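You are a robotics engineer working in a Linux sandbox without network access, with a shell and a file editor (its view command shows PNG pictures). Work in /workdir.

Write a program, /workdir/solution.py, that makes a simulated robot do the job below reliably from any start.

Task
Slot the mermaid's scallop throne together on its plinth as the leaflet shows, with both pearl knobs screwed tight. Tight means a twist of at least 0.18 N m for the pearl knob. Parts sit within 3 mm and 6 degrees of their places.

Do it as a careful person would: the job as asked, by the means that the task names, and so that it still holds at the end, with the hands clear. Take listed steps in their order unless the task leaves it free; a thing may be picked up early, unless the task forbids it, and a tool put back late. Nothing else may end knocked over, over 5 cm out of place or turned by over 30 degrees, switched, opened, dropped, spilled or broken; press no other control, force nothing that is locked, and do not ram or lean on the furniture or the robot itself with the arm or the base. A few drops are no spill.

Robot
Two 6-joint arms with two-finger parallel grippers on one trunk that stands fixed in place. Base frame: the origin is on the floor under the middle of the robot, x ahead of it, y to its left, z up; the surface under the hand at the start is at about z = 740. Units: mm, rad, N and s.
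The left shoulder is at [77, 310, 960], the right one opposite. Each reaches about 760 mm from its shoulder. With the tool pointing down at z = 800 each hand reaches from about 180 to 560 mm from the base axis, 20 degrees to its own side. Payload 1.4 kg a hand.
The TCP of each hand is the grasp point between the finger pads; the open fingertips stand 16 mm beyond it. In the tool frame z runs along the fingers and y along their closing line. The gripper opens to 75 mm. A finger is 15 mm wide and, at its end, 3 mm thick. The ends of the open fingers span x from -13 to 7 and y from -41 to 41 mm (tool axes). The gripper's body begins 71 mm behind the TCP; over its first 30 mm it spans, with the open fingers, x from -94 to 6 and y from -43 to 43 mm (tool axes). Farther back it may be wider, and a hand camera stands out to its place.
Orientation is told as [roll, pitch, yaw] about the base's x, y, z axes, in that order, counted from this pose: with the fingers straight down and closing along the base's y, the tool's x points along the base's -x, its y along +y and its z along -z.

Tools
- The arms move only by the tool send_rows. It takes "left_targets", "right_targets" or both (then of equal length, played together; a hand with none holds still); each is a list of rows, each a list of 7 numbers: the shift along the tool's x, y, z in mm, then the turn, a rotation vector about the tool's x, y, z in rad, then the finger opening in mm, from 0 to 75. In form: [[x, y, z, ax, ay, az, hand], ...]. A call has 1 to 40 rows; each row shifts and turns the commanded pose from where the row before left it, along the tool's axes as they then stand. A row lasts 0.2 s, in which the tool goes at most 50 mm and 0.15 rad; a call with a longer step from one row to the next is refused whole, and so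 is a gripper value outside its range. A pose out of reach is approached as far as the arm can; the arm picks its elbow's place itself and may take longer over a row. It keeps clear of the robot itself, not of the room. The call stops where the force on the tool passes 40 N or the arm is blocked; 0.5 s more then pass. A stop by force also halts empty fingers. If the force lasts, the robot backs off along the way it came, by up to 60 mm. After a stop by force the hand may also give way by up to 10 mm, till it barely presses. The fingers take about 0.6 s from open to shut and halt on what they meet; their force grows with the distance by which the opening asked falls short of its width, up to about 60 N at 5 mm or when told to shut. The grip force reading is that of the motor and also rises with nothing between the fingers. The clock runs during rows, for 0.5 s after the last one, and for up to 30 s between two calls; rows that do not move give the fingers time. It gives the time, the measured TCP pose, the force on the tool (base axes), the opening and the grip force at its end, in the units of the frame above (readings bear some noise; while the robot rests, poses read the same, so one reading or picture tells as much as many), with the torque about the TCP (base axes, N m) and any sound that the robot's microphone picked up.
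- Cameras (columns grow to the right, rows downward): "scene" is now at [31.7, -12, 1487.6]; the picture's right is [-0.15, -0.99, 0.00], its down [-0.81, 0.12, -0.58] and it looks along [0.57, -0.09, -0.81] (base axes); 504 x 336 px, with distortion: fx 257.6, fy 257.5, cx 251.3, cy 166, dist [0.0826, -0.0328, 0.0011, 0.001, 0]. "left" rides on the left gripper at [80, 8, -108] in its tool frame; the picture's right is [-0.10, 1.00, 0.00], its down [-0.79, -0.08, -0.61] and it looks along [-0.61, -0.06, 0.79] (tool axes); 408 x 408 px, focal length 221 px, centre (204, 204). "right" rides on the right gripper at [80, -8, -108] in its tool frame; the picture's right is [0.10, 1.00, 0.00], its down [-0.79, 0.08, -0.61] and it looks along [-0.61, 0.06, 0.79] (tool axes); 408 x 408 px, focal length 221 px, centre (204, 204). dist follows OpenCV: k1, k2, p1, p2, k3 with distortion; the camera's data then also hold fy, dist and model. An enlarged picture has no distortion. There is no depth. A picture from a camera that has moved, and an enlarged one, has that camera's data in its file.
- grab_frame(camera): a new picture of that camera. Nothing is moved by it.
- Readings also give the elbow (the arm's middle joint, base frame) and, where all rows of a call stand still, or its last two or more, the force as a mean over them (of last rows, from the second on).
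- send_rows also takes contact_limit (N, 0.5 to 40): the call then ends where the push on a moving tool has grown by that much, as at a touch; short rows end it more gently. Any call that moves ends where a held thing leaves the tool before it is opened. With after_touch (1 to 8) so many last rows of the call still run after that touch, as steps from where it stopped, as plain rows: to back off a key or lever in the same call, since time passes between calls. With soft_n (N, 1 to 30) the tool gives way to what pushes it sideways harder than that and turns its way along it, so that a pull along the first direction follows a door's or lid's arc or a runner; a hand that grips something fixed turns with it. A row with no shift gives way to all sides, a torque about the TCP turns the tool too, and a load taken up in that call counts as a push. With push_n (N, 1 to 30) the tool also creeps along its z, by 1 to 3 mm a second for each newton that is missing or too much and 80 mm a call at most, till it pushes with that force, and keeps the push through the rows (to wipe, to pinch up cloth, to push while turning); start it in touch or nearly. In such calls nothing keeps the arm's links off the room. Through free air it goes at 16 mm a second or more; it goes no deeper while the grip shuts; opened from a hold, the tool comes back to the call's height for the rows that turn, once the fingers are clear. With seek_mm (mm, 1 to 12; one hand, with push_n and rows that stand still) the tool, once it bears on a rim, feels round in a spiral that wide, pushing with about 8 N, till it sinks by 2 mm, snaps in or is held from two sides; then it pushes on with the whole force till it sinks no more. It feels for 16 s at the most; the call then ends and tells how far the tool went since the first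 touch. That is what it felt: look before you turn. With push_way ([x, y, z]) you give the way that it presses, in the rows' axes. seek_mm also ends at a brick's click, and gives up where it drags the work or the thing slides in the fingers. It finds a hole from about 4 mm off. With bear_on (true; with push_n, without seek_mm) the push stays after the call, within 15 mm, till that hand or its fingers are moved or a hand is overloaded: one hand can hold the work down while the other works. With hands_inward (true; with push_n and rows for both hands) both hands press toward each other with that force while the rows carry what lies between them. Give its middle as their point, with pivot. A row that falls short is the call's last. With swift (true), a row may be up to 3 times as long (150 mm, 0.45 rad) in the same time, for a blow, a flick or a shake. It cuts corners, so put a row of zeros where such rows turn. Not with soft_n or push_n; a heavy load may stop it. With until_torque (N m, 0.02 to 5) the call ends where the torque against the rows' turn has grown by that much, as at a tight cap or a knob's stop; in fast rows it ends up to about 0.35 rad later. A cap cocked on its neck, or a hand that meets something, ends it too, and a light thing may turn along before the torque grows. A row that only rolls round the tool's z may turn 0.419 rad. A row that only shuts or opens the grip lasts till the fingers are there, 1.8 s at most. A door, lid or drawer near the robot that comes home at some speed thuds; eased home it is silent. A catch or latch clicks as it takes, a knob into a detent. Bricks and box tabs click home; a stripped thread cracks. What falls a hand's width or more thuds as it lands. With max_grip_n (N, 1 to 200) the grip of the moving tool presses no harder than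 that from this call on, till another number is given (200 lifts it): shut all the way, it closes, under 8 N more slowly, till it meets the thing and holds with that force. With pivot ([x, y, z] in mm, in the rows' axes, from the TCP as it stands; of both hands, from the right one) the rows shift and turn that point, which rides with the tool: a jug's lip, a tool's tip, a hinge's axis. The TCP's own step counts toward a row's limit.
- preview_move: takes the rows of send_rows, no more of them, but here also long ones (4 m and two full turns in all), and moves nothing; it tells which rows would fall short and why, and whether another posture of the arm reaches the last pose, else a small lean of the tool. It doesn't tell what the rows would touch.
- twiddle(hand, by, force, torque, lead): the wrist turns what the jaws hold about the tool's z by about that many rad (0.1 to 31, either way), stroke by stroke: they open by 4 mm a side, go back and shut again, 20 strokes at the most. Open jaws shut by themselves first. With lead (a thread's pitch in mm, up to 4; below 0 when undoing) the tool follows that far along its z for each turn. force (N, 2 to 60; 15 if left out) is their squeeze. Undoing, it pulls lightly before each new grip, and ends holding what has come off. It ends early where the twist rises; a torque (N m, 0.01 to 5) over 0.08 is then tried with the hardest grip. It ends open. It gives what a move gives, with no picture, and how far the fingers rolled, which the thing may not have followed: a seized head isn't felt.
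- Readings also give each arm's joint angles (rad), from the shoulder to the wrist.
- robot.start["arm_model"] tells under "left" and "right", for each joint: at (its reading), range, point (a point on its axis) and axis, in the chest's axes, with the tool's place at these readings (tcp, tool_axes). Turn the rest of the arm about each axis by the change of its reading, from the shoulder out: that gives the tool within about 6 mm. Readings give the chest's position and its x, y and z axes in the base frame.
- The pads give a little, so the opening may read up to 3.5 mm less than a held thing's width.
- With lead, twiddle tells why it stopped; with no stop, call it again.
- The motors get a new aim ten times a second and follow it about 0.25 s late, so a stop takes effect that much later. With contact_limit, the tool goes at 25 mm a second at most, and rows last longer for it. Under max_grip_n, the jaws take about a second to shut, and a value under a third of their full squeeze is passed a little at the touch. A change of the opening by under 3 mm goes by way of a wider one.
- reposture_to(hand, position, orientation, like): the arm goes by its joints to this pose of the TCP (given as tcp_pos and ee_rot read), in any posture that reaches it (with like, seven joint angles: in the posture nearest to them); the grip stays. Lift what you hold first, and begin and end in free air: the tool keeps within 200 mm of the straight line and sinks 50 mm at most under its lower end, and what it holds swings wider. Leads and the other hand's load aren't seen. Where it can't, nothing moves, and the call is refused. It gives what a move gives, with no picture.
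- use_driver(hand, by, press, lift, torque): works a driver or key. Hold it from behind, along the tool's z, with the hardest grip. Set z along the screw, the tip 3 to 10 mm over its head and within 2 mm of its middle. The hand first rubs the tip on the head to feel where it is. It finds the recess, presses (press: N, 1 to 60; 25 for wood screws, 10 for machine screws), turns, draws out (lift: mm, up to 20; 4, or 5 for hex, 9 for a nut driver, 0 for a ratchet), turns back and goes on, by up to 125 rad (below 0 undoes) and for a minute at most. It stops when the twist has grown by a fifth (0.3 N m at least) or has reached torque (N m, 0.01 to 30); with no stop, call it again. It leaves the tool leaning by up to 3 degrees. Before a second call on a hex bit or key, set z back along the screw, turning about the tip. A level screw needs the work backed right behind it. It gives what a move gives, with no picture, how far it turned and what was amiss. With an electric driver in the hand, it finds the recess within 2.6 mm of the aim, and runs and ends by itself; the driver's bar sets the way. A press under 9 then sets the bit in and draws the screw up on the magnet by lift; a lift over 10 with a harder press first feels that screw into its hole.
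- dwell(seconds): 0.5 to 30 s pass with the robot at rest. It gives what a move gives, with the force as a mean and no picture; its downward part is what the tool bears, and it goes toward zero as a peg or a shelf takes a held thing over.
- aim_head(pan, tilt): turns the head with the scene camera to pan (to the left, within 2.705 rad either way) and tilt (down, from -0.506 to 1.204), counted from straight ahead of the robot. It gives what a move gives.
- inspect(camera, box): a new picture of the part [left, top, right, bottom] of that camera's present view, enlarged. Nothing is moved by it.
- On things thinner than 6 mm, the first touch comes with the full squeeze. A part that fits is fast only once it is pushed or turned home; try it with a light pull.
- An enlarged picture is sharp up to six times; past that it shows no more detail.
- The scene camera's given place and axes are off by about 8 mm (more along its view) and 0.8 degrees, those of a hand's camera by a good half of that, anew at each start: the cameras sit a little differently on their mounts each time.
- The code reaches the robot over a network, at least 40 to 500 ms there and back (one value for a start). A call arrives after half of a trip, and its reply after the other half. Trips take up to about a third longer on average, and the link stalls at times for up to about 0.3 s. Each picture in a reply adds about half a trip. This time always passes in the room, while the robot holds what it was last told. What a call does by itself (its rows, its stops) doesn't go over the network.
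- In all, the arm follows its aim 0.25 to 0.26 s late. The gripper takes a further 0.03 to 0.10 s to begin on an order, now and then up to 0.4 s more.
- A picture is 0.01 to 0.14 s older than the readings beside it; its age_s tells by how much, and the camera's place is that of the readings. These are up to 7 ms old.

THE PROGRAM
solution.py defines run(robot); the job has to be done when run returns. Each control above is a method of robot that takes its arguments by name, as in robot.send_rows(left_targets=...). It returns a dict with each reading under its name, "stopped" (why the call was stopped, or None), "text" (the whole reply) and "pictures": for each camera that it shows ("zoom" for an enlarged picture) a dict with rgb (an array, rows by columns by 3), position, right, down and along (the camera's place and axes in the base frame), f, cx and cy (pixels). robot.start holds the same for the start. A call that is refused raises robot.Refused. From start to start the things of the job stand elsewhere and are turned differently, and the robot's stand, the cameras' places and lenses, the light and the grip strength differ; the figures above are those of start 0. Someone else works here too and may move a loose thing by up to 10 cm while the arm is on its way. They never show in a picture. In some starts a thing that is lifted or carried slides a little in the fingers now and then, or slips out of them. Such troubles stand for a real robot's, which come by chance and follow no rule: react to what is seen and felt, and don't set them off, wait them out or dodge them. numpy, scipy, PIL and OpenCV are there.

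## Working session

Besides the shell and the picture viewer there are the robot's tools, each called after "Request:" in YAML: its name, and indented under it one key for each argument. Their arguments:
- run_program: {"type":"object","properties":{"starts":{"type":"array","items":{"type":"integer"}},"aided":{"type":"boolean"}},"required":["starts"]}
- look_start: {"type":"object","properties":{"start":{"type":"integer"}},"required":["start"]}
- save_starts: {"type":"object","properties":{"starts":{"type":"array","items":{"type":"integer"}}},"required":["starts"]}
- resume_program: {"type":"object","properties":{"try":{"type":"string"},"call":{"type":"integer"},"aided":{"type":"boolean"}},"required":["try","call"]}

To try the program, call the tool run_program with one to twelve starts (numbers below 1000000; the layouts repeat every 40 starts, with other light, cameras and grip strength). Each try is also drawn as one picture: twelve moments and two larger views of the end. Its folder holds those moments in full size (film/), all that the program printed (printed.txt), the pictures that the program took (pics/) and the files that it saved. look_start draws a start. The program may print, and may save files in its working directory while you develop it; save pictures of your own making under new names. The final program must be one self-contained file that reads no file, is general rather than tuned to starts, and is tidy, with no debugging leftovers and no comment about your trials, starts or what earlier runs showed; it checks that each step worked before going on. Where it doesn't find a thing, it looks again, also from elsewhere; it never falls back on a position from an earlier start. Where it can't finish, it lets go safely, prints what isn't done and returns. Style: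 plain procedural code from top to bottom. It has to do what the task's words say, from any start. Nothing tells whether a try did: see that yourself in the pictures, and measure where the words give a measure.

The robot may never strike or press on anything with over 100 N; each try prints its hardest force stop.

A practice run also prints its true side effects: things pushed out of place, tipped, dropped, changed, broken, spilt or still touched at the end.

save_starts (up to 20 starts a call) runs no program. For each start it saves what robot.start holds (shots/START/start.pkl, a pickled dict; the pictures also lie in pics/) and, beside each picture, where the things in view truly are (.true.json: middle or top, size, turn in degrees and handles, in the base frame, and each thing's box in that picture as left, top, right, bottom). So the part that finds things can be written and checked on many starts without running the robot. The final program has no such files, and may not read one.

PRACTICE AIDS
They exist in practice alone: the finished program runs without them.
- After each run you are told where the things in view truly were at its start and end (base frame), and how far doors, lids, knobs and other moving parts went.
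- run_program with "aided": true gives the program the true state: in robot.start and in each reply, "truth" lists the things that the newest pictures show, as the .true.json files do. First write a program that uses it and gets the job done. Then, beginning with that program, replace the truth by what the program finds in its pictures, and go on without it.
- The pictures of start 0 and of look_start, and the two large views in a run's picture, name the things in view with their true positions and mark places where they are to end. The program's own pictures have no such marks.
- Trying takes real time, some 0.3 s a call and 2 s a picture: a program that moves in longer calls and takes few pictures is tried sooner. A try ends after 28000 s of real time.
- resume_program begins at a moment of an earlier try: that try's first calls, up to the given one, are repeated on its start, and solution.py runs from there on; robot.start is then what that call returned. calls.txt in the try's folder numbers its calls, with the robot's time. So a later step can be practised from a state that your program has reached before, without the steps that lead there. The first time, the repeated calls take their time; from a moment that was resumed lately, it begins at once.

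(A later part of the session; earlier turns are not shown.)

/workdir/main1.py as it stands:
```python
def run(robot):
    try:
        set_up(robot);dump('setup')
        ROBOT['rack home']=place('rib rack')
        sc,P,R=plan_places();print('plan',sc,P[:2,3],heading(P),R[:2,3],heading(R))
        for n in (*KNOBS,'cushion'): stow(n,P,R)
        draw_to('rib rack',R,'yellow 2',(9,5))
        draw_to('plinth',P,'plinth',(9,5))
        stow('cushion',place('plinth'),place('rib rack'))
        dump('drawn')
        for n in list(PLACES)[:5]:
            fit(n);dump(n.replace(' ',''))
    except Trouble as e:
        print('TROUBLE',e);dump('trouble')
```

Request:
run_program:
  starts: [0,1,7,10]
  aided: true

```text
start 0: the program ran to its end; ended at 480 s after 275 calls; force stops 0; side effects: th rail is still touched; picture: runs/016_start0/film.png
truly, at the start (base frame, mm): throne plinth middle [508.0, -123.0, 789.0], turned -102.0 degrees; teal side panel middle [441.0, -441.0, 783.0], turned -110.0 degrees; blue cross rail middle [362.0, -412.0, 763.0], turned -110.0 degrees; teal side panel middle [480.0, -456.0, 783.0], turned -110.0 degrees; blue cross rail middle [401.0, -427.0, 763.0], turned -110.0 degrees; throne seat middle [426.0, -270.0, 751.0], turned -26.0 degrees; pink shell rib middle [580.0, 255.0, 808.0], turned -99.0 degrees; yellow shell rib middle [603.0, 131.0, 803.0], turned -99.0 degrees; yellow shell rib middle [479.0, 151.0, 803.0], turned -99.0 degrees; orange shell rib middle [535.0, 240.0, 792.0], turned -99.0 degrees; orange shell rib middle [618.0, 227.0, 792.0], turned -99.0 degrees; purple shell rib middle [562.0, 138.0, 780.0], turned -99.0 degrees; purple shell rib middle [494.0, 250.0, 780.0], turned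 -99.0 degrees; red velvet cushion middle [592.0, 18.0, 749.0], turned -7.0 degrees; pearl knob middle [422.0, 21.0, 752.0], turned 107.0 degrees; pearl knob middle [319.0, -160.0, 752.0], turned 179.0 degrees
truly, at the end (base frame, mm): throne plinth middle [388.0, 2.0, 789.0], turned -82.0 degrees; teal side panel middle [382.0, 46.0, 785.0], turned 8.0 degrees; blue cross rail middle [415.0, 10.0, 840.0], turned 98.0 degrees; teal side panel middle [394.0, -40.0, 785.0], turned 8.0 degrees; blue cross rail middle [401.0, -427.0, 763.0], turned -110.0 degrees; throne seat middle [426.0, -271.0, 751.0], turned -25.0 degrees; pink shell rib middle [514.0, 295.0, 808.0], turned -91.0 degrees; yellow shell rib middle [557.0, 176.0, 803.0], turned -91.0 degrees; yellow shell rib middle [430.0, 179.0, 803.0], turned -91.0 degrees; orange shell rib middle [475.0, 275.0, 792.0], turned -91.0 degrees; orange shell rib middle [558.0, 273.0, 792.0], turned -91.0 degrees; purple shell rib middle [515.0, 177.0, 780.0], turned -91.0 degrees; purple shell rib middle [434.0, 279.0, 780.0], turned -91.0 degrees; red velvet cushion middle [509.0, -163.0, 749.0], turned -66.0 degrees; pearl knob middle [303.0, -214.0, 752.0], turned 77.0 degrees; rib rack middle [495.0, 221.0, 751.0], turned -91.0 degrees
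5.3 45.5] [-8.8  1.1  0.6]
     bring 253 F [0. 0. 0.] want [-9.  -3.  35.4] miss [-0.7  1.  -4.6] ang [-8.1  0.7 -0.2] lag [-0.8 -0.2  0.1]
     bring 254 F [0. 0. 0.] want [-9.  -3.  33.9] miss [-0.4  1.3 -1.8] ang [-7.5 -0.1 -0.2] lag [0.2 0.4 1.8]
     bring 255 F [ 0.  0. -3.] want [-9. -0. 30.] miss [-1.6  4.3 -3.7] ang [-7.   0.3  0.1] lag [-1.7 -2.1 -4.9]
     bring 256 F [ 0.   2.5 -3. ] want [-9.   3.4 28. ] miss [-3.1  8.4 -7. ] ang [-5.9  0.6 -0.1] lag [-16.8  -5.9  -6.3]
     bring 257 F [0. 0. 0.] want [-12.1   8.8  21.3] miss [ 0.2 -3.   0.9] ang [-6.8  0.3 -0.2] lag [-2.3 -0.   1.1]
     bring 259 F [0. 0. 0.] want [ 9.  -3.  48.4] miss [1.5 0.  8. ] ang [-8.3 -0.6  0.2] lag [-0.4  0.3 -2.4]
     bring 260 F [0. 0. 0.] want [ 9.  -3.  39.4] miss [0.9 0.2 0.4] ang [-7.8 -0.3  0.1] lag [-0.2 -0.4 -2.7]
    spot plinth share [88]  [382.1  13.6] -81.4
    sight right True share [72] sd [0.1 0.1 0.1 0.1 0.1 0. ] err [-9.9 16.   0.4] [ 1.9 -0.8 -0.5] 
    in_hand rail 1 [92. 84.] [-0.1 -0.   0.1  0.1 -0.1 -0. ] o29
   gauged [454s #262] [10.4 -3.7 40.9] [-7.7 -0.6  0.3]
     bring 263 F [0. 0. 0.] want [ 9.  -3.  35.4] miss [-1.1 -0.4 -0.5] ang [-7.9  0.2 -0.1] lag [-0.8  0.5 -2.3]
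     bring 264 F [0. 0. 0.] want [ 9.  -3.  33.9] miss [ 1.7 -0.8  0.3] ang [-8.3  0.2  0.2] lag [-1.2 -1.4 -2.5]
     bring 265 F [ 0.  0. -3.] want [ 9.  0. 30.] miss [-1.9  3.  -7.7] ang [-7.4  0.5  0. ] lag [-4.2 -4.  -5.4]
     bring 266 F [ 0.   2.5 -3. ] want [ 9.   3.4 28. ] miss [-1.3  2.1 -7.6] ang [-7.5  0.2 -0.2] lag [-22.9 -10.   -9.8]
     bring 267 F [-0.   0.5 -2. ] want [ 9.   3.4 15. ] miss [-1.   0.  -0.2] ang [-0.8  0.3 -0.3] lag [-6.7 -3.7 -9.6]
     bring 268 F [ 0.  0. -1.] want [ 9.  3. 19.] miss [ 0.7  0.5 -0.3] ang [-0.2  5.5 -0.3] lag [-1.4 -2.2 -5.5]
     bring 269 F [-2.   0.  -1.5] want [-0.  3. 17.] miss [-3.9 -0.3  2.2] ang [-0.3  6.8 -0.3] lag [ -3.  -12.3  -9.7]
     bring 270 F [ 0.   0.  -1.5] want [-0.  3. 12.] miss [1.8 0.1 1.9] ang [-0.3 -0.5 -0.1] lag [-2.3 -4.6 -9.2]
     bring 271 F [-2.   0.  -1.5] want [-0.  3. 10.] miss [-3.4 -0.8  4.3] ang [-0.2  0.5 -0.5] lag [ -4.  -13.5 -12.7]
     bring 272 F [ 2.  -0.  -1.5] want [-0.  3.  8.] miss [7.4 0.5 6. ] ang [-0.7 -1.2 -0.2] lag [ -1.2   3.9 -11.7]
     wiggled [ 5.8 -0.9 11.8] [-0.6 -1.8 -0.4]
     bring 274 F [0. 0. 0.] want [ 5.8 -0.9 11.8] miss [ 0.6 -0.6  2. ] ang [-0.7 -2.1 -0.5] lag [-1.6 -1.9 -4.4]
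TROUBLE the rail 1 does not go in
== state trouble [480s #275] real 707

start 1: the program ran to its end; ended at 435 s after 253 calls; force stops 0; side effects: th rail is still touched; picture: runs/016_start1/film.png
truly, at the start (base frame, mm): throne plinth middle [476.0, -107.0, 789.0], turned -104.0 degrees; teal side panel middle [445.0, -404.0, 783.0], turned -89.0 degrees; blue cross rail middle [361.0, -406.0, 763.0], turned -89.0 degrees; teal side panel middle [487.0, -403.0, 783.0], turned -89.0 degrees; blue cross rail middle [403.0, -405.0, 763.0], turned -89.0 degrees; throne seat middle [436.0, -265.0, 751.0], turned -9.0 degrees; pink shell rib middle [545.0, 290.0, 808.0], turned -99.0 degrees; yellow shell rib middle [568.0, 167.0, 803.0], turned -99.0 degrees; yellow shell rib middle [443.0, 187.0, 803.0], turned -99.0 degrees; orange shell rib middle [500.0, 275.0, 792.0], turned -99.0 degrees; orange shell rib middle [583.0, 262.0, 792.0], turned -99.0 degrees; purple shell rib middle [526.0, 173.0, 780.0], turned -99.0 degrees; purple shell rib middle [459.0, 285.0, 780.0], turned -99.0 degrees; red velvet cushion middle [556.0, 55.0, 749.0], turned -13.0 degrees; pearl knob middle [328.0, -7.0, 752.0], turned 26.0 degrees; pearl knob middle [400.0, 29.0, 752.0], turned -121.0 degrees
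truly, at the end (base frame, mm): throne plinth middle [358.0, -16.0, 789.0], turned -71.0 degrees; teal side panel middle [344.0, 26.0, 785.0], turned 19.0 degrees; blue cross rail middle [385.0, -11.0, 836.0], turned 109.0 degrees; teal side panel middle [372.0, -56.0, 785.0], turned 19.0 degrees; blue cross rail middle [403.0, -405.0, 763.0], turned -89.0 degrees; pink shell rib middle [475.0, 287.0, 808.0], turned -100.0 degrees; yellow shell rib middle [499.0, 162.0, 803.0], turned -100.0 degrees; yellow shell rib middle [371.0, 186.0, 803.0], turned -100.0 degrees; orange shell rib middle [433.0, 273.0, 792.0], turned -100.0 degrees; orange shell rib middle [516.0, 257.0, 792.0], turned -100.0 degrees; purple shell rib middle [458.0, 170.0, 780.0], turned -100.0 degrees; purple shell rib middle [393.0, 283.0, 780.0], turned -100.0 degrees; red velvet cushion middle [450.0, -149.0, 749.0], turned -41.0 degrees; pearl knob middle [272.0, -230.0, 752.0], turned -152.0 degrees; rib rack middle [444.0, 216.0, 751.0], turned -100.0 degrees; throne leaflet middle [716.0, -147.0, 873.0], turned -99.0 degrees
4.9 42. ] [-7.9 -0.3  0.2]
     bring 231 F [0. 0. 0.] want [ 9.  -3.  35.4] miss [-2.   0.4 -2.5] ang [-7.9  0.3 -0.3] lag [-0.7  0.9 -1.7]
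     bring 232 F [0. 0. 0.] want [ 9.  -3.  33.9] miss [-0.2  1.  -1.1] ang [-7.9  0.1  0.1] lag [ 0.2  1.4 -0.6]
     bring 233 F [ 0.  0. -3.] want [ 9.  0. 30.] miss [ 1.   3.7 -4.8] ang [-7.1 -0.1  0.2] lag [-2.8 -0.7 -5.7]
     bring 234 F [-0.   2.5 -3. ] want [ 9.   3.4 28. ] miss [ 0.6  8.2 -6.4] ang [-6.1  0.1 -0.1] lag [-15.1  -8.9  -8.9]
     bring 235 F [0. 0. 0.] want [ 9.6  8.6 21.9] miss [ 1.1 -3.1  0.6] ang [-7.  0.  0.] lag [-1.9 -0.5 -1.3]
     bring 237 F [0. 0. 0.] want [-9.  -3.  48.4] miss [2.7 1.5 0.8] ang [-7.6  0.1 -0.1] lag [2.6 0.  2.6]
     bring 238 F [0. 0. 0.] want [-9.  -3.  39.4] miss [-0.7  0.1  3.1] ang [-8.3 -0.4 -0.3] lag [ 2.5  1.  -0.6]
    spot plinth share [87]  [364.2 -26.5] -71.0
    sight right True share [78] sd [0.1 0.1 0.1 0.1 0.1 0. ] err [  9.9 -16.8  -5.2] [-2.9  1.3  3.1] 
    in_hand rail 1 [82.  0.] [ 0.   0.1 -0.1  0.2  0.   0.1] o27
   gauged [410s #240] [-7.8 -2.  43.1] [-8.8 -0.3  0.1]
     bring 241 F [0. 0. 0.] want [-9.  -3.  35.4] miss [-0.4 -1.5  3.2] ang [-8.4 -0.   0.4] lag [ 1.2  1.  -3.8]
     bring 242 F [0. 0. 0.] want [-9.  -3.  33.9] miss [ 0.4 -0.8  0.8] ang [-8.4 -0.3  0. ] lag [ 0.7  0.6 -4.7]
     bring 243 F [ 0.  0. -3.] want [-9. -0. 30.] miss [ 0.5  2.9 -9.6] ang [-6.6 -0.2 -0.2] lag [-3.4 -1.2 -4.4]
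     bring 244 F [ 0.   2.5 -3. ] want [-9.   3.4 28. ] miss [ 1.6  3.6 -8.4] ang [-6.4 -0.2  0.1] lag [-18.7 -11.8 -10.4]
     bring 245 F [-0.   0.5 -2. ] want [-9.   3.4 15. ] miss [ 0.2  1.3 -0.7] ang [ 0.4  0.4 -0.1] lag [ -4.3  -1.8 -10.5]
     bring 246 F [ 0.  0. -1.] want [-9.  3. 19.] miss [-2.9  0.7 -1.3] ang [ 0.6 -4.6 -0.2] lag [-1.   2.1 -6.1]
     bring 247 F [ 2.  -0.  -1.5] want [-0.  3. 17.] miss [1.7 1.  1.7] ang [ 0.3 -6.2 -0.1] lag [-2.3 11.2 -9.6]
     bring 248 F [ 0.   0.  -1.5] want [-0.  3. 12.] miss [-2.5  0.9  2.3] ang [ 0.6  0.3 -0.1] lag [ -1.6   2.8 -11.4]
     bring 249 F [ 2.  -0.  -1.5] want [-0.  3. 10.] miss [1.9 0.7 4.3] ang [0.5 0.1 0.1] lag [ -2.2  11.5 -12.9]
     bring 250 F [-2.   0.  -1.5] want [-0.  3.  8.] miss [-6.1  0.6  6.8] ang [ 0.2  1.3 -0.5] lag [ -0.8  -7.2 -15.8]
     wiggled [-1.   0.8 12.4] [-0.1  0.1 -0.1]
     bring 252 F [0. 0. 0.] want [-1.   0.8 12.4] miss [-1.3 -0.8  2.8] ang [-0.2  0.5 -0.1] lag [-0.3  1.5 -7.5]
TROUBLE the rail 1 does not go in
== state trouble [435s #253] real 653

start 7: the program ran to its end; ended at 445 s after 242 calls; force stops 0; side effects: th rail is still touched; picture: runs/016_start7/film.png
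truly, at the start (base frame, mm): throne plinth middle [455.0, -92.0, 789.0], turned -107.0 degrees; teal side panel middle [392.0, -417.0, 783.0], turned -108.0 degrees; blue cross rail middle [313.0, -391.0, 763.0], turned -108.0 degrees; teal side panel middle [432.0, -430.0, 783.0], turned -108.0 degrees; blue cross rail middle [352.0, -404.0, 763.0], turned -108.0 degrees; throne seat middle [435.0, -265.0, 751.0], turned -9.0 degrees; pink shell rib middle [545.0, 290.0, 808.0], turned -99.0 degrees; yellow shell rib middle [568.0, 167.0, 803.0], turned -99.0 degrees; yellow shell rib middle [443.0, 187.0, 803.0], turned -99.0 degrees; orange shell rib middle [500.0, 275.0, 792.0], turned -99.0 degrees; orange shell rib middle [583.0, 262.0, 792.0], turned -99.0 degrees; purple shell rib middle [526.0, 173.0, 780.0], turned -99.0 degrees; purple shell rib middle [459.0, 285.0, 780.0], turned -99.0 degrees; red velvet cushion middle [557.0, 53.0, 749.0], turned -7.0 degrees; pearl knob middle [343.0, 6.0, 752.0], turned 161.0 degrees; pearl knob middle [372.0, 130.0, 752.0], turned -26.0 degrees
truly, at the end (base frame, mm): throne plinth middle [387.0, -70.0, 789.0], turned -80.0 degrees; teal side panel middle [380.0, -28.0, 785.0], turned -170.0 degrees; blue cross rail middle [416.0, -61.0, 837.0], turned -81.0 degrees; teal side panel middle [395.0, -114.0, 785.0], turned 10.0 degrees; throne seat middle [435.0, -265.0, 751.0], turned -9.0 degrees; pink shell rib middle [448.0, 238.0, 808.0], turned -118.0 degrees; yellow shell rib middle [430.0, 113.0, 803.0], turned -118.0 degrees; yellow shell rib middle [318.0, 173.0, 803.0], turned -118.0 degrees; orange shell rib middle [401.0, 239.0, 792.0], turned -118.0 degrees; orange shell rib middle [475.0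, 199.0, 792.0], turned -118.0 degrees; purple shell rib middle [393.0, 133.0, 780.0], turned -118.0 degrees; purple shell rib middle [365.0, 261.0, 780.0], turned -118.0 degrees; red velvet cushion middle [557.0, 53.0, 749.0], turned -7.0 degrees; pearl knob middle [263.0, -221.0, 752.0], turned 34.0 degrees; rib rack middle [394.0, 182.0, 751.0], turned -118.0 degrees; throne leaflet middle [684.0, -177.0, 873.0], turned -103.0 degrees
] [ 8.1  2.2 43.4] [ 8.5  0.7 -0.5]
     bring 220 F [0. 0. 0.] want [ 9.   3.  35.4] miss [-0.5 -0.2  1.4] ang [8.5 0.1 0.1] lag [ 1.1  0.6 -1. ]
     bring 221 F [0. 0. 0.] want [ 9.   3.  33.9] miss [ 0.  -0.  -1.1] ang [ 8.1 -0.3 -0.1] lag [1.2 0.5 0.2]
     bring 222 F [ 0.  0. -3.] want [ 9.  0. 30.] miss [ 0.3 -0.9 -1.6] ang [ 7.6 -0.3  0.2] lag [-3.9 -0.9 -7. ]
     bring 223 F [ 0.  -2.5 -3. ] want [ 9.  -3.4 28. ] miss [ 1.9 -6.7 -3.3] ang [ 6.3 -0.2 -0.3] lag [-17.   -5.4  -9.6]
     bring 224 F [0. 0. 0.] want [10.9 -7.1 25. ] miss [ 2.1  1.6 -1.1] ang [ 6.  -0.4 -0.2] lag [-0.9  2.2  1.3]
     bring 226 F [0. 0. 0.] want [-9.   3.  48.4] miss [-1.7  0.5  4.4] ang [8.2 0.8 0.2] lag [0.  0.2 0.4]
     bring 227 F [0. 0. 0.] want [-9.   3.  39.4] miss [ 0.4 -0.1  2.2] ang [ 8.  -0.1 -0.3] lag [ 0.1  0.5 -1.8]
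    spot plinth share [84]  [382.4 -70.7] -79.9
    sight right True share [68] sd [0.1 0.1 0.1 0.1 0.1 0. ] err [ 0.6 -4.9 -3.2] [-2.9  0.6  2.8] 
    in_hand rail 1 [86.  0.] [-0.1 -0.   0.2 -0.  -0.1  0. ] o27
   gauged [418s #229] [-8.7  3.5 41.2] [7.6 0.2 0. ]
     bring 230 F [0. 0. 0.] want [-9.   3.  35.4] miss [ 0.1 -0.4 -0.3] ang [8.  0.1 0.2] lag [ 0.4  0.7 -1.5]
     bring 231 F [0. 0. 0.] want [-9.   3.  33.9] miss [ 0.1 -0.6 -0.3] ang [8.1 0.1 0.2] lag [ 1.   1.  -1.2]
     bring 232 F [ 0.  0. -3.] want [-9.  0. 30.] miss [ 0.2 -3.1 -6.6] ang [ 7.3 -0.4 -0. ] lag [-2.1 -0.4 -3.6]
     bring 233 F [ 0.  -2.5 -3. ] want [-9.  -3.4 28. ] miss [ 0.3 -4.8 -7.6] ang [ 6.7 -0.4 -0.5] lag [-18.1  -7.   -7. ]
     bring 234 F [-0.  -0.5 -2. ] want [-9.  -3.4 15. ] miss [-2.   0.1 -0.4] ang [ 0.  -0.4 -0.4] lag [-4.7 -3.  -7.2]
     bring 235 F [ 0.  0. -1.] want [-9. -3. 19.] miss [ 0.  -0.1 -1.1] ang [-0.2 -5.7 -0.4] lag [-0.2  1.4 -3.1]
     bring 236 F [ 2.   0.  -1.5] want [-0. -3. 17.] miss [-0.7  0.6  1.5] ang [ 0.1 -6.4 -0.3] lag [ -1.2 -12.2  -6.2]
     bring 237 F [ 0.   0.  -1.5] want [-0. -3. 12.] miss [-4.3  1.5  3.2] ang [ 0.4 -0.1 -0.3] lag [-1.3 -3.8 -8.8]
     bring 238 F [ 2.   0.  -1.5] want [-0. -3. 10.] miss [-0.4  1.4  4.4] ang [ 0.4 -0.5 -0.3] lag [ -2.2 -12.9  -9.8]
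     bring 239 F [-2.  -0.  -1.5] want [-0. -3.  8.] miss [-6.3  1.   6. ] ang [ 0.4  0.3 -0. ] lag [ -0.3   7.4 -11.2]
     wiggled [-2.7  1.6 13.2] [ 0.6 -0.  -0.4]
     bring 241 F [0. 0. 0.] want [-2.7  1.6 13.2] miss [ 0.  -0.5  1.9] ang [ 0.6 -0.3 -0.6] lag [ 1.5  1.  -3.1]
TROUBLE the rail 1 does not go in
== state trouble [445s #242] real 672

start 10: the program ran to its end; ended at 232 s after 118 calls; force stops 0; side effects: none; picture: runs/016_start10/film.png
truly, at the start (base frame, mm): throne plinth middle [396.0, -95.0, 789.0], turned -89.0 degrees; teal side panel middle [451.0, -421.0, 783.0], turned -109.0 degrees; blue cross rail middle [371.0, -394.0, 763.0], turned -109.0 degrees; teal side panel middle [490.0, -435.0, 783.0], turned -109.0 degrees; blue cross rail middle [411.0, -408.0, 763.0], turned -109.0 degrees; throne seat middle [358.0, -261.0, 751.0], turned 1.0 degrees; pink shell rib middle [474.0, 290.0, 808.0], turned -99.0 degrees; yellow shell rib middle [497.0, 167.0, 803.0], turned -99.0 degrees; yellow shell rib middle [373.0, 187.0, 803.0], turned -99.0 degrees; orange shell rib middle [429.0, 275.0, 792.0], turned -99.0 degrees; purple shell rib middle [455.0, 173.0, 780.0], turned -99.0 degrees; purple shell rib middle [388.0, 285.0, 780.0], turned -99.0 degrees; red velvet cushion middle [486.0, 53.0, 749.0], turned -7.0 degrees; pearl knob middle [251.0, 0.0, 752.0], turned -21.0 degrees; pearl knob middle [305.0, 75.0, 752.0], turned -144.0 degrees; panel rack middle [431.0, -414.0, 748.0], turned -109.0 degrees
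truly, at the end (base frame, mm): throne plinth middle [300.0, -9.0, 789.0], turned -66.0 degrees; teal side panel middle [282.0, 32.0, 785.0], turned 24.0 degrees; blue cross rail middle [371.0, -394.0, 763.0], turned -109.0 degrees; teal side panel middle [490.0, -435.0, 783.0], turned -109.0 degrees; blue cross rail middle [411.0, -408.0, 763.0], turned -109.0 degrees; throne seat middle [358.0, -261.0, 751.0], turned 1.0 degrees; pink shell rib middle [474.0, 290.0, 808.0], turned -99.0 degrees; yellow shell rib middle [497.0, 167.0, 803.0], turned -99.0 degrees; yellow shell rib middle [373.0, 187.0, 803.0], turned -99.0 degrees; orange shell rib middle [429.0, 275.0, 792.0], turned -99.0 degrees; orange shell rib middle [512.0, 262.0, 792.0], turned -99.0 degrees; purple shell rib middle [455.0, 173.0, 780.0], turned -99.0 degrees; purple shell rib middle [388.0, 285.0, 780.0], turned -99.0 degrees; red velvet cushion middle [486.0, 53.0, 749.0], turned -7.0 degrees; pearl knob middle [281.0, 319.0, 752.0], turned 8.0 degrees; pearl knob middle [281.0, 218.0, 752.0], turned -143.0 degrees
] o6
   at grip [191s #95] [-0.7  0.6  0.8  0.2 -0.3  0.1]
   taken [195s #97] width 5.3
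    travel [204s #98] right [-2.3 -0.7 -1.6  0.2 -0.4  0.5]
    spot plinth share [92]  [298.2  -7.6] -66.2
    sight right True share [92] sd [0.1 0.1 0.1 0.1 0.1 0.1] err [ 3.7 -7.  -4.3] [-2.   1.1 -1.1] 
    in_hand panel 1 [85. 91.] [-1.  -0.2  0.7 -0.1  0.  -0.3] o7
   gauged [204s #100] [ 8.7 -0.2 44.5] [ 7.7 -3.2  0. ]
     bring 101 F [0. 0. 0.] want [ 4.   3.  30.8] miss [-0.6 -0.1  0.9] ang [ 7.8 -3.   0.6] lag [-1.7  0.1 -2.6]
     bring 102 F [0. 0. 0.] want [ 4.   3.  21.8] miss [ 0.2  0.  -0.2] ang [ 8.  -2.9  0.4] lag [-2.   0.  -2.4]
    spot plinth share [93]  [298.3  -7.6] -66.3
    sight right True share [92] sd [0.1 0.1 0.1 0.1 0.1 0.1] err [ 2.8 -6.6 -4.3] [-2.1  0.9 -1. ] 
    in_hand panel 1 [79. 92.] [ 0.   0.  -0.1 -0.1  0.1 -0.2] o8
   gauged [208s #104] [ 3.9  3.9 21.5] [ 7.9 -3.   0.7]
     bring 105 F [0. 0. 0.] want [ 4.   3.  17.8] miss [ 0.6  0.1 -0.4] ang [ 7.9 -3.   0.3] lag [-2.4 -0.4 -2. ]
     bring 106 F [0. 0. 0.] want [ 4.   3.  16.3] miss [-0.2 -0.  -0. ] ang [ 7.9 -3.   0.1] lag [-2.1 -0.4 -2. ]
     bring 107 F [ 0.  0. -2.] want [-40.9  -0.   10. ] miss [-0.6  0.  -1.1] ang [ 7.9 -3.   0.3] lag [-0.5 -2.3 -5.6]
     bring 108 F [ 0.  -2.5 -2. ] want [-40.9  -3.4   9. ] miss [-1.7 -3.1 -4.1] ang [ 7.7 -3.   0.4] lag [  1.9 -15.6  -6.3]
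     bring 109 F [-3.  -1.2 -2. ] want [-45.4  -3.4   6. ] miss [-3.5  0.2 -2.5] ang [ 8.3 -2.3  0.2] lag [-20.7 -23.9  -7.6]
     bring 110 F [-1. -1. -3.] want [-45.4  -3.4   3. ] miss [-2.3 -1.2 -2.9] ang [0.5 0.4 0.1] lag [ -5.2 -10.   -7.2]
     wiggled [-0.9 -0.4 -1. ] [ 0.3  0.2 -0.2]
    spot plinth share [90]  [298.2  -7.7] -66.3
    sight right True share [82] sd [0.1 0.1 0.1 0.1 0.1 0.1] err [ 4.  -6.9 -2.6] [-2.   0.8 -1.1] 
    in_hand panel 1 [83.  0.] [-0.7 -0.   1.2 -0.2 -0.7  0.1] o9
   gauged [224s #113] [ 1.4  0.2 -1.3] [ 0.7 -0.6 -0.3]
     bring 114 F [0. 0. 0.] want [ 1.4  0.2 -1.3] miss [ 1.1 -0.7  1.6] ang [ 0.8 -0.7 -0.4] lag [-3.3 -0.  -3.6]
    spot plinth share [93]  [298.3  -7.7] -66.3
    sight right True share [86] sd [0.  0.1 0.1 0.1 0.1 0. ] err [ 4.3 -5.7 -4.6] [-2.1  1.  -1.1] 
    remeasure panel 1 True share [86 95]  [-0.8  0.1  0.5  0.1  0.5  0.1] o10
PLACED [230s #118] panel 1 [-0.8  0.1  0.5] [0.1 0.5 0.1] [(array([-44.8,   0.2,  45. ]), 90, 0)]
== state panel1 [230s #118] real 302
TROUBLE no hand can fit the panel 2
== state trouble [230s #118] real 302
```

```bash
cd /workdir && wc -l src/*.py dbg.py main1.py && ls runs | tail -20
```

```text
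   58 src/a_geometry.py
  140 src/b_shapes.py
  169 src/c_vision.py
   72 src/d_arm.py
  173 src/e_world.py
  173 src/f_survey.py
  148 src/g_motion.py
   96 src/h_sight.py
  199 src/i_plan.py
  173 src/j_handle.py
  140 src/k_fit.py
   34 src/l_start.py
   18 src/m_knob.py
   95 dbg.py
   14 main1.py
 1702 total
009_start0
010_start0
011_start0
012_start0
012_start1
012_start2
012_start3
012_start4
012_start5
012_start6
012_start7
012_start8
012_start9
013_start0
014_start0
015_start0
016_start0
016_start1
016_start10
016_start7
```

```bash
cd /workdir && cat src/a_geometry.py src/b_shapes.py src/e_world.py
```

```text
"""Builds the scallop throne: panels, rails, seat, knobs, ribs and cushion, in the leaflet's order."""
from functools import lru_cache
from itertools import product

import cv2
import numpy as np
from numpy.lib.stride_tricks import sliding_window_view
from scipy.spatial import ConvexHull
from scipy.spatial.transform import Rotation


# ---------------------------------------------------------------- poses (4 x 4, mm)

def frame(x=0., y=0., z=0., roll=0., pitch=0., yaw=0.):
    """The pose at a place, turned by degrees about x, then y, then z."""
    a, b, c = np.radians((roll, pitch, yaw))
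    sa, ca, sb, cb, sc, cc = np.sin(a), np.cos(a), np.sin(b), np.cos(b), np.sin(c), np.cos(c)
    return np.array([[cc * cb, cc * sb * sa - sc * ca, cc * sb * ca + sc * sa, x],
                     [sc * cb, sc * sb * sa + cc * ca, sc * sb * ca - cc * sa, y],
                     [-sb, cb * sa, cb * ca, z],
                     [0, 0, 0, 1]])


def inv(pose):
    back = np.eye(4)
    back[:3, :3] = pose[:3, :3].T
    back[:3, 3] = -pose[:3, 3] @ pose[:3, :3]
    return back


def from_step(step):
    """The pose for a shift and a rotation vector."""
    pose = frame(*step[:3])
    pose[:3, :3] = Rotation.from_rotvec(step[3:]).as_matrix()
    return pose


def to_step(pose):
    return np.r_[pose[:3, 3], Rotation.from_matrix(pose[:3, :3]).as_rotvec()]


def carry(pose, points):
    return np.asarray(points, float) @ pose[:3, :3].T + pose[:3, 3]


def heading(pose):
    return np.degrees(np.arctan2(pose[1, 0], pose[0, 0]))


def gap(a, b):
    """The distance (mm) and the angle (degrees) between two poses."""
    step = to_step(inv(a) @ b)
    return np.linalg.norm(step[:3]), np.degrees(np.linalg.norm(step[3:]))


def wrap(degrees):
    return (degrees + 180) % 360 - 180


# ---------------------------------------------------------------- shapes of the things
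# A shape holds convex solids, which block sight and motion, and points along its edges. An edge point is a row of
# place, direction, the normals of its two faces and its kind.

CREASE, RIM, OUTLINE = 0, 1, 2


def edge(a, b, first, second, kind=CREASE, step=4., least=1):
    a, b = np.array(a, float), np.array(b, float)
    length = np.linalg.norm(b - a)
    count = max(least, round(length / step))
    along = (np.arange(count) + 1.5) / (count + 2)
    return np.c_[a + along[:, None] * (b - a), np.tile(np.r_[(b - a) / length, first, second, kind], (count, 1))]


def ring(x, y, radius, sides=16):
    return [(x + radius * np.cos(a), y + radius * np.sin(a)) for a in np.arange(sides) * 2 * np.pi / sides]


def oblong(x, y, length, width):
    return [(x + i * length / 2, y + j * width / 2) for i, j in ((-1, -1), (1, -1), (1, 1), (-1, 1))]


def layers(outline, *heights):
    return np.array([(x, y, z) for z in heights for x, y in outline], float)


def rim(outline, z, least=4):
    """The edges round a hole, which is darker than the face that it is in."""
    points = layers(outline, z)
    return np.vstack([edge(a, b, (0, 0, 1), (0, 0, 1), RIM, 4., least) for a, b in zip(points, np.roll(points, -1, 0))])


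def prism(outline, low, high, step=4., least=1):
    """The edges of an anticlockwise outline raised from low to high."""
    points = layers(outline, 0)
    sides = np.roll(points, -1, 0) - points
    normals = np.cross(sides, (0, 0, 1)) / np.linalg.norm(sides, axis=1)[:, None]
    rows = []
    for point, side, normal, before in zip(points, sides, normals, np.roll(normals, 1, 0)):
        for z, face in ((low, -1), (high, 1)):
            rows.append(edge(point + (0, 0, z), point + side + (0, 0, z), (0, 0, face), normal, CREASE, step))
        rows.append(edge(point + (0, 0, low), point + (0, 0, high), before, normal,
                         CREASE if before @ normal < .8 else OUTLINE, step, least))
    return np.vstack(rows)


def rounded(points, step=3.):
    """The edges of a smooth convex solid, which show only where they are its outline."""
    hull = ConvexHull(points)
    normals = hull.equations[:, :3]
    return np.vstack([edge(*hull.points[np.intersect1d(hull.simplices[i], hull.simplices[j])], normals[i], normals[j],
                           OUTLINE, step)
                      for i, near in enumerate(hull.neighbors) for j in near
                      if i < j and normals[i] @ normals[j] < .9999])


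def bounds(solid):
    """The planes of a convex solid's faces and of the box round it."""
    box = np.vstack([np.c_[np.eye(3), -solid.max(0)], np.c_[-np.eye(3), solid.min(0)]])
    return np.unique(np.vstack([ConvexHull(solid).equations, box]).round(5), axis=0)


def shape(edges, solids):
    return dict(edges=np.vstack(edges), solids=solids, planes=[bounds(solid) for solid in solids])


def moved_edges(pose, edges):
    turned = (edges[:, 3:12].reshape(-1, 3) @ pose[:3, :3].T).reshape(-1, 9)
    return np.c_[carry(pose, edges[:, :3]), turned, edges[:, 12]]


def moved_planes(pose, planes):
    return planes @ inv(pose)


def plate(outline, pieces, step=6.):
    """A 6 mm plate that stands in its x-z plane."""
    upright = frame(roll=90)
    return shape([moved_edges(upright, prism(outline, -3, 3, step, 5))],
                 [carry(upright, layers(piece, -3, 3)) for piece in pieces])


def notched_plate(length, height, notch, top):
    """A plate with two notches, 15 mm deep, in its top or bottom; its origin is the middle of its foot."""
    stops = (length / 2, notch + 3.4, notch - 3.4, 3.4 - notch, -3.4 - notch, -length / 2)
    levels = (0, 0, 15, 15, 0, 0, 15, 15, 0, 0)
    outline = [(-length / 2, 0), (length / 2, 0)] + [(x, height - z) for x, z in zip(np.repeat(stops, 2)[1:-1], levels)]
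    pieces = [oblong(0, height / 2 - 7.5, length, height - 15)]
    pieces += [oblong((a + b) / 2, height / 2, a - b, height) for a, b in zip(stops[::2], stops[1::2])]
    if top:
        return plate(outline, pieces)
    return plate([(-x, height - z) for x, z in outline], [[(-x, height - z) for x, z in piece] for piece in pieces])


def rib_plate(x, z, half, cap, lean):
    """A rib that leans to +x, given by its head; its origin is the middle of its shoulder."""
    head = carry(frame(x, z, yaw=-lean), [(half * np.cos(a), cap * np.sin(a), 0) for a in np.linspace(0, np.pi, 9)])
    blade = [(9.35, 0), *head[:, :2], (-9.35, 0)]
    return plate([(-6, 0), (-6, -TENON), (6, -TENON), (6, 0)] + blade, [blade, oblong(0, -TENON / 2 + 1, 12, TENON + 2)], 3.)


def board(length, width, height, holes):
    outline = oblong(0, 0, length, width)
    return [prism(outline, 0, height, 6.)] + [rim(hole, height, 16 // len(hole)) for hole in holes], [layers(outline, 0, height)]


TABLE = 740.
TENON = 16.
POSTS = ((-68, -35), (68, -35))
POST_TOP = 97.
HEADS = dict(purple=(32.9, 39.9, 10.4, 12.7, 42), orange=(35.7, 64.1, 14.7, 13.2, 28),
             yellow=(23.9, 84.6, 18.8, 13.5, 15), pink=(0, 93.2, 20.6, 13.9, 0))
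ROWS = (-63, -21, 21, 63)
KNOB_PROFILE = ((9.3, 0), (13.2, 4), (13.2, 17), (11.3, 21), (5.5, 24))


def make_shapes():
    shapes = {colour: rib_plate(*head) for colour, head in HEADS.items()}
    shapes['panel'] = notched_plate(90, 70, 28, True)
    shapes['rail'] = notched_plate(116, 30, 45, False)
    edges, solids = board(190, 150, 20, [oblong(x, 0, 6.8, 90.8) for x in (-45, 45)])
    shapes['plinth'] = shape(edges + [prism(ring(*post, 2.9), 20, POST_TOP - 1) for post in POSTS],
                             solids + [layers(ring(*post, 2.9, 8), 20, POST_TOP) for post in POSTS])
    edges, solids = board(170, 110, 7, [ring(*post, 3.7) for post in POSTS])
    comb = oblong(0, 40, 156, 22)
    shapes['seat'] = shape(edges + [prism(comb, 7, 23, 6.)] + [rim(oblong(21 * k, 40, 12.8, 6.8), 23) for k in range(-3, 4)],
                           solids + [layers(comb, 6, 23)])
    shapes['rib rack'] = shape(*board(200, 160, 22, [oblong(x, y, 12.8, 7.1) for x in (-75, 25) for y in ROWS]))
    shapes['plate rack'] = shape(*board(140, 160, 16, [oblong(0, y, 122, 7.2) for y in ROWS]))
    barrel = np.vstack([layers(ring(0, 0, radius, 20), z) for radius, z in KNOB_PROFILE])
    shapes['knob'] = shape([rounded(barrel)], [barrel[::2]])
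    outline = [np.sign(point) * np.abs(point) ** .5 * (42, 27) for point in ring(0, 0, 1, 32)]
    shapes['cushion'] = shape([prism(outline, 0, 16)], [layers(outline[::2], 0, 17)])
    return shapes


SHAPES = make_shapes()


# ---------------------------------------------------------------- what is known of the room
# Each thing has a kind of shape and a pose on its holder: another thing, a hand, or None for the room.

THINGS = {}
ARMS = {}
ROBOT = {}


class Trouble(Exception):
    """A step did not work."""


def read_pose(hand):
    reply = ROBOT['reply']
    return frame(*reply[hand + '_tcp_pos'], *np.degrees(reply[hand + '_ee_rot'])) @ DOWN


def width(hand):
    return ROBOT['reply'][hand + '_gripper_width']


def error_likeness(a, b):
    """How the errors of the tool's pose in two postures go together."""
    (joints_a, jacobian_a), (joints_b, jacobian_b) = a, b
    near = np.exp(-((joints_a - joints_b) ** 2).sum() / 2)
    return (jacobian_a @ jacobian_b.T * (.03 ** 2 + .012 ** 2 * near)
            + np.diag([15, 15, 8, .01, .01, .02]) ** 2 + np.diag([5, 5, 3, .004, .004, .007]) ** 2 * near)


def arm_error(hand, pose):
    """The step from a pose as read to the true pose, learned from the hand camera's sightings."""
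    sightings = ARMS[hand]['sightings']
    if not sightings:
        return np.zeros(6)
    joints = solve(hand, pose)[0]
    here = joints, jacobian(hand, joints)
    learned = np.hstack([error_likeness(here, posture) for posture, _ in sightings]) @ ARMS[hand]['weights']
    return learned + ARMS[hand]['rest'] * np.exp(-((joints - sightings[-1][0][0]) ** 2).sum() / .5)


def learn_error(hand, true_pose):
    arm, read = ARMS[hand], read_pose(hand)
    joints = solve(hand, read)[0]
    arm['sightings'] = [old for old in arm['sightings'] if abs(old[0][0] - joints).max() > .08][-24:]
    arm['sightings'].append(((joints, jacobian(hand, joints)), between(read, true_pose)))
    postures, errors = zip(*arm['sightings'])
    noise = np.array([1.5, 1.5, 1, .005, .005, .006]) ** 2
    likeness = np.block([[error_likeness(a, b) for b in postures] for a in postures])
    arm['weights'] = np.linalg.solve(likeness + np.diag(np.tile(noise, len(errors))), np.concatenate(errors))
    arm['rest'] = noise * arm['weights'][-6:]


def tool_pose(hand):
    read = read_pose(hand)
    return nudged(read, arm_error(hand, read))


def as_read(hand, pose):
    """What the readings will say with the tool truly at this pose."""
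    read = pose
    for _ in range(3):
        read = nudged(pose, -arm_error(hand, read))
    return read


def place(name):
    if name is None or name in SIDES:
        return tool_pose(name) if name else np.eye(4)
    return place(THINGS[name]['on']) @ THINGS[name]['pose']


def put(name, pose, on):
    THINGS[name].update(on=on, pose=inv(place(on)) @ pose)


def family(name):
    """A thing and all that rests on it."""
    return [name] + [member for other, thing in THINGS.items() if thing['on'] == name for member in family(other)]


def form_of(name):
    return SHAPES[THINGS[name]['kind']]


def joined(parts):
    """One shape from pairs of shape and pose."""
    return dict(edges=np.vstack([moved_edges(pose, form['edges']) for form, pose in parts]),
                planes=[moved_planes(pose, planes) for form, pose in parts for planes in form['planes']],
                solids=[carry(pose, solid) for form, pose in parts for solid in form['solids']])


def whole(name):
    return joined([(form_of(member), inv(place(name)) @ place(member)) for member in family(name)])


def block(x0, x1, y0, y1, z0, z1):
    return layers(oblong((x0 + x1) / 2, (y0 + y1) / 2, x1 - x0, y1 - y0), z0, z1)


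def wire(solids, step=8.):
    """A shape from solids alone, with points along their sides."""
    return shape([rounded(solid, step) for solid in solids], solids)


FINGER = wire([np.vstack([block(-7, 7, -.5, 3.5, 16, 16), block(-31, 7, -.5, 8.5, -12, -12)]),
               np.vstack([block(-31, 7, 0, 8.5, -12, -12), block(-72, 7, 1, 24, -49, -49), block(-95, 7, 2, 25, -66, -66)])])
PALM = wire([block(-95, 7, -47, 47, -105, -65), block(-85, -3, -40, 40, -250, -105), block(-10, 75, -14, 14, -135, -112),
             block(66, 102, -24, 24, -134, -96)], 12.)
FOREARM_SHAPE = wire([block(-40, 330, -45, 45, -40, 105)], 30.)
DECK = wire([block(-100, 175, -400, 400, 790, 855)], 20.)
UPPER_ARM_SHAPE = wire([block(-45, 45, -45, 45, 0, 310)], 30.)


@lru_cache
def gripper(opening):
    mirror = np.diag([1., -1, 1, 1])
    return joined([(PALM, np.eye(4)), (FINGER, frame(y=opening / 2)), (FINGER, mirror @ frame(y=opening / 2))])


@lru_cache
def claw(opening):
    """The gripper as it may bump into things, with the gap between its fingers filled."""
    return joined([(PALM, np.eye(4)),
                   (wire([np.vstack([carry(frame(y=opening / 2), solid) * (1, side, 1) for side in (-1, 1)])
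                          for solid in FINGER['solids']]), np.eye(4))])


def arm_parts(hand):
    poses = links(hand, solve(hand, read_pose(hand))[0])
    return [(gripper(round(width(hand))), tool_pose(hand)), (UPPER_ARM_SHAPE, poses[1]), (FOREARM_SHAPE, poses[2])]


def blockers(skip=()):
    """The planes of all known solids but those of the things to skip."""
    parts = [(form_of(name), place(name)) for name in THINGS if name not in skip]
    parts += arm_parts('left') + arm_parts('right') + [(DECK, np.eye(4))]
    return [moved_planes(pose, planes) for form, pose in parts for planes in form['planes']]


def obstacle(form, pose):
    points = carry(pose, np.vstack([form['edges'][::2, :3], *form['solids']]))
    return points, [moved_planes(pose, planes) for planes in form['planes']], points.min(0), points.max(0)


def obstacles(skip=()):
    return [obstacle(DECK, np.eye(4))] + [obstacle(form_of(name), place(name)) for name in THINGS if name not in skip]


def outside(points, solids):
    return min((planes[:, :3] @ points.T + planes[:, 3:]).max(0).min() for planes in solids)


def clearance(form, pose, room, most=40.):
    """How far a shape at a pose is from the obstacles, up to most mm."""
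    points, planes, low, high = obstacle(form, pose)
    for other_points, other_planes, other_low, other_high in room:
        if (other_low < high + most).all() and (other_high > low - most).all():
            most = min(most, outside(points, other_planes), outside(other_points, planes))
    return most


def over_table(form, pose):
    return carry(pose, np.vstack(form['solids']))[:, 2].min() - TABLE


def reach(hand, poses):
    """The arm's leeway at many true poses that lie near each other."""
    poses = np.array(poses)
    error = arm_error(hand, poses.reshape(-1, 4, 4)[poses.size // 32])
    read = from_step(np.r_[0, 0, 0, -error[3:]]) @ poses
    read[..., :3, 3] = poses[..., :3, 3] - error[:3]
    return leeway(hand, read)
```

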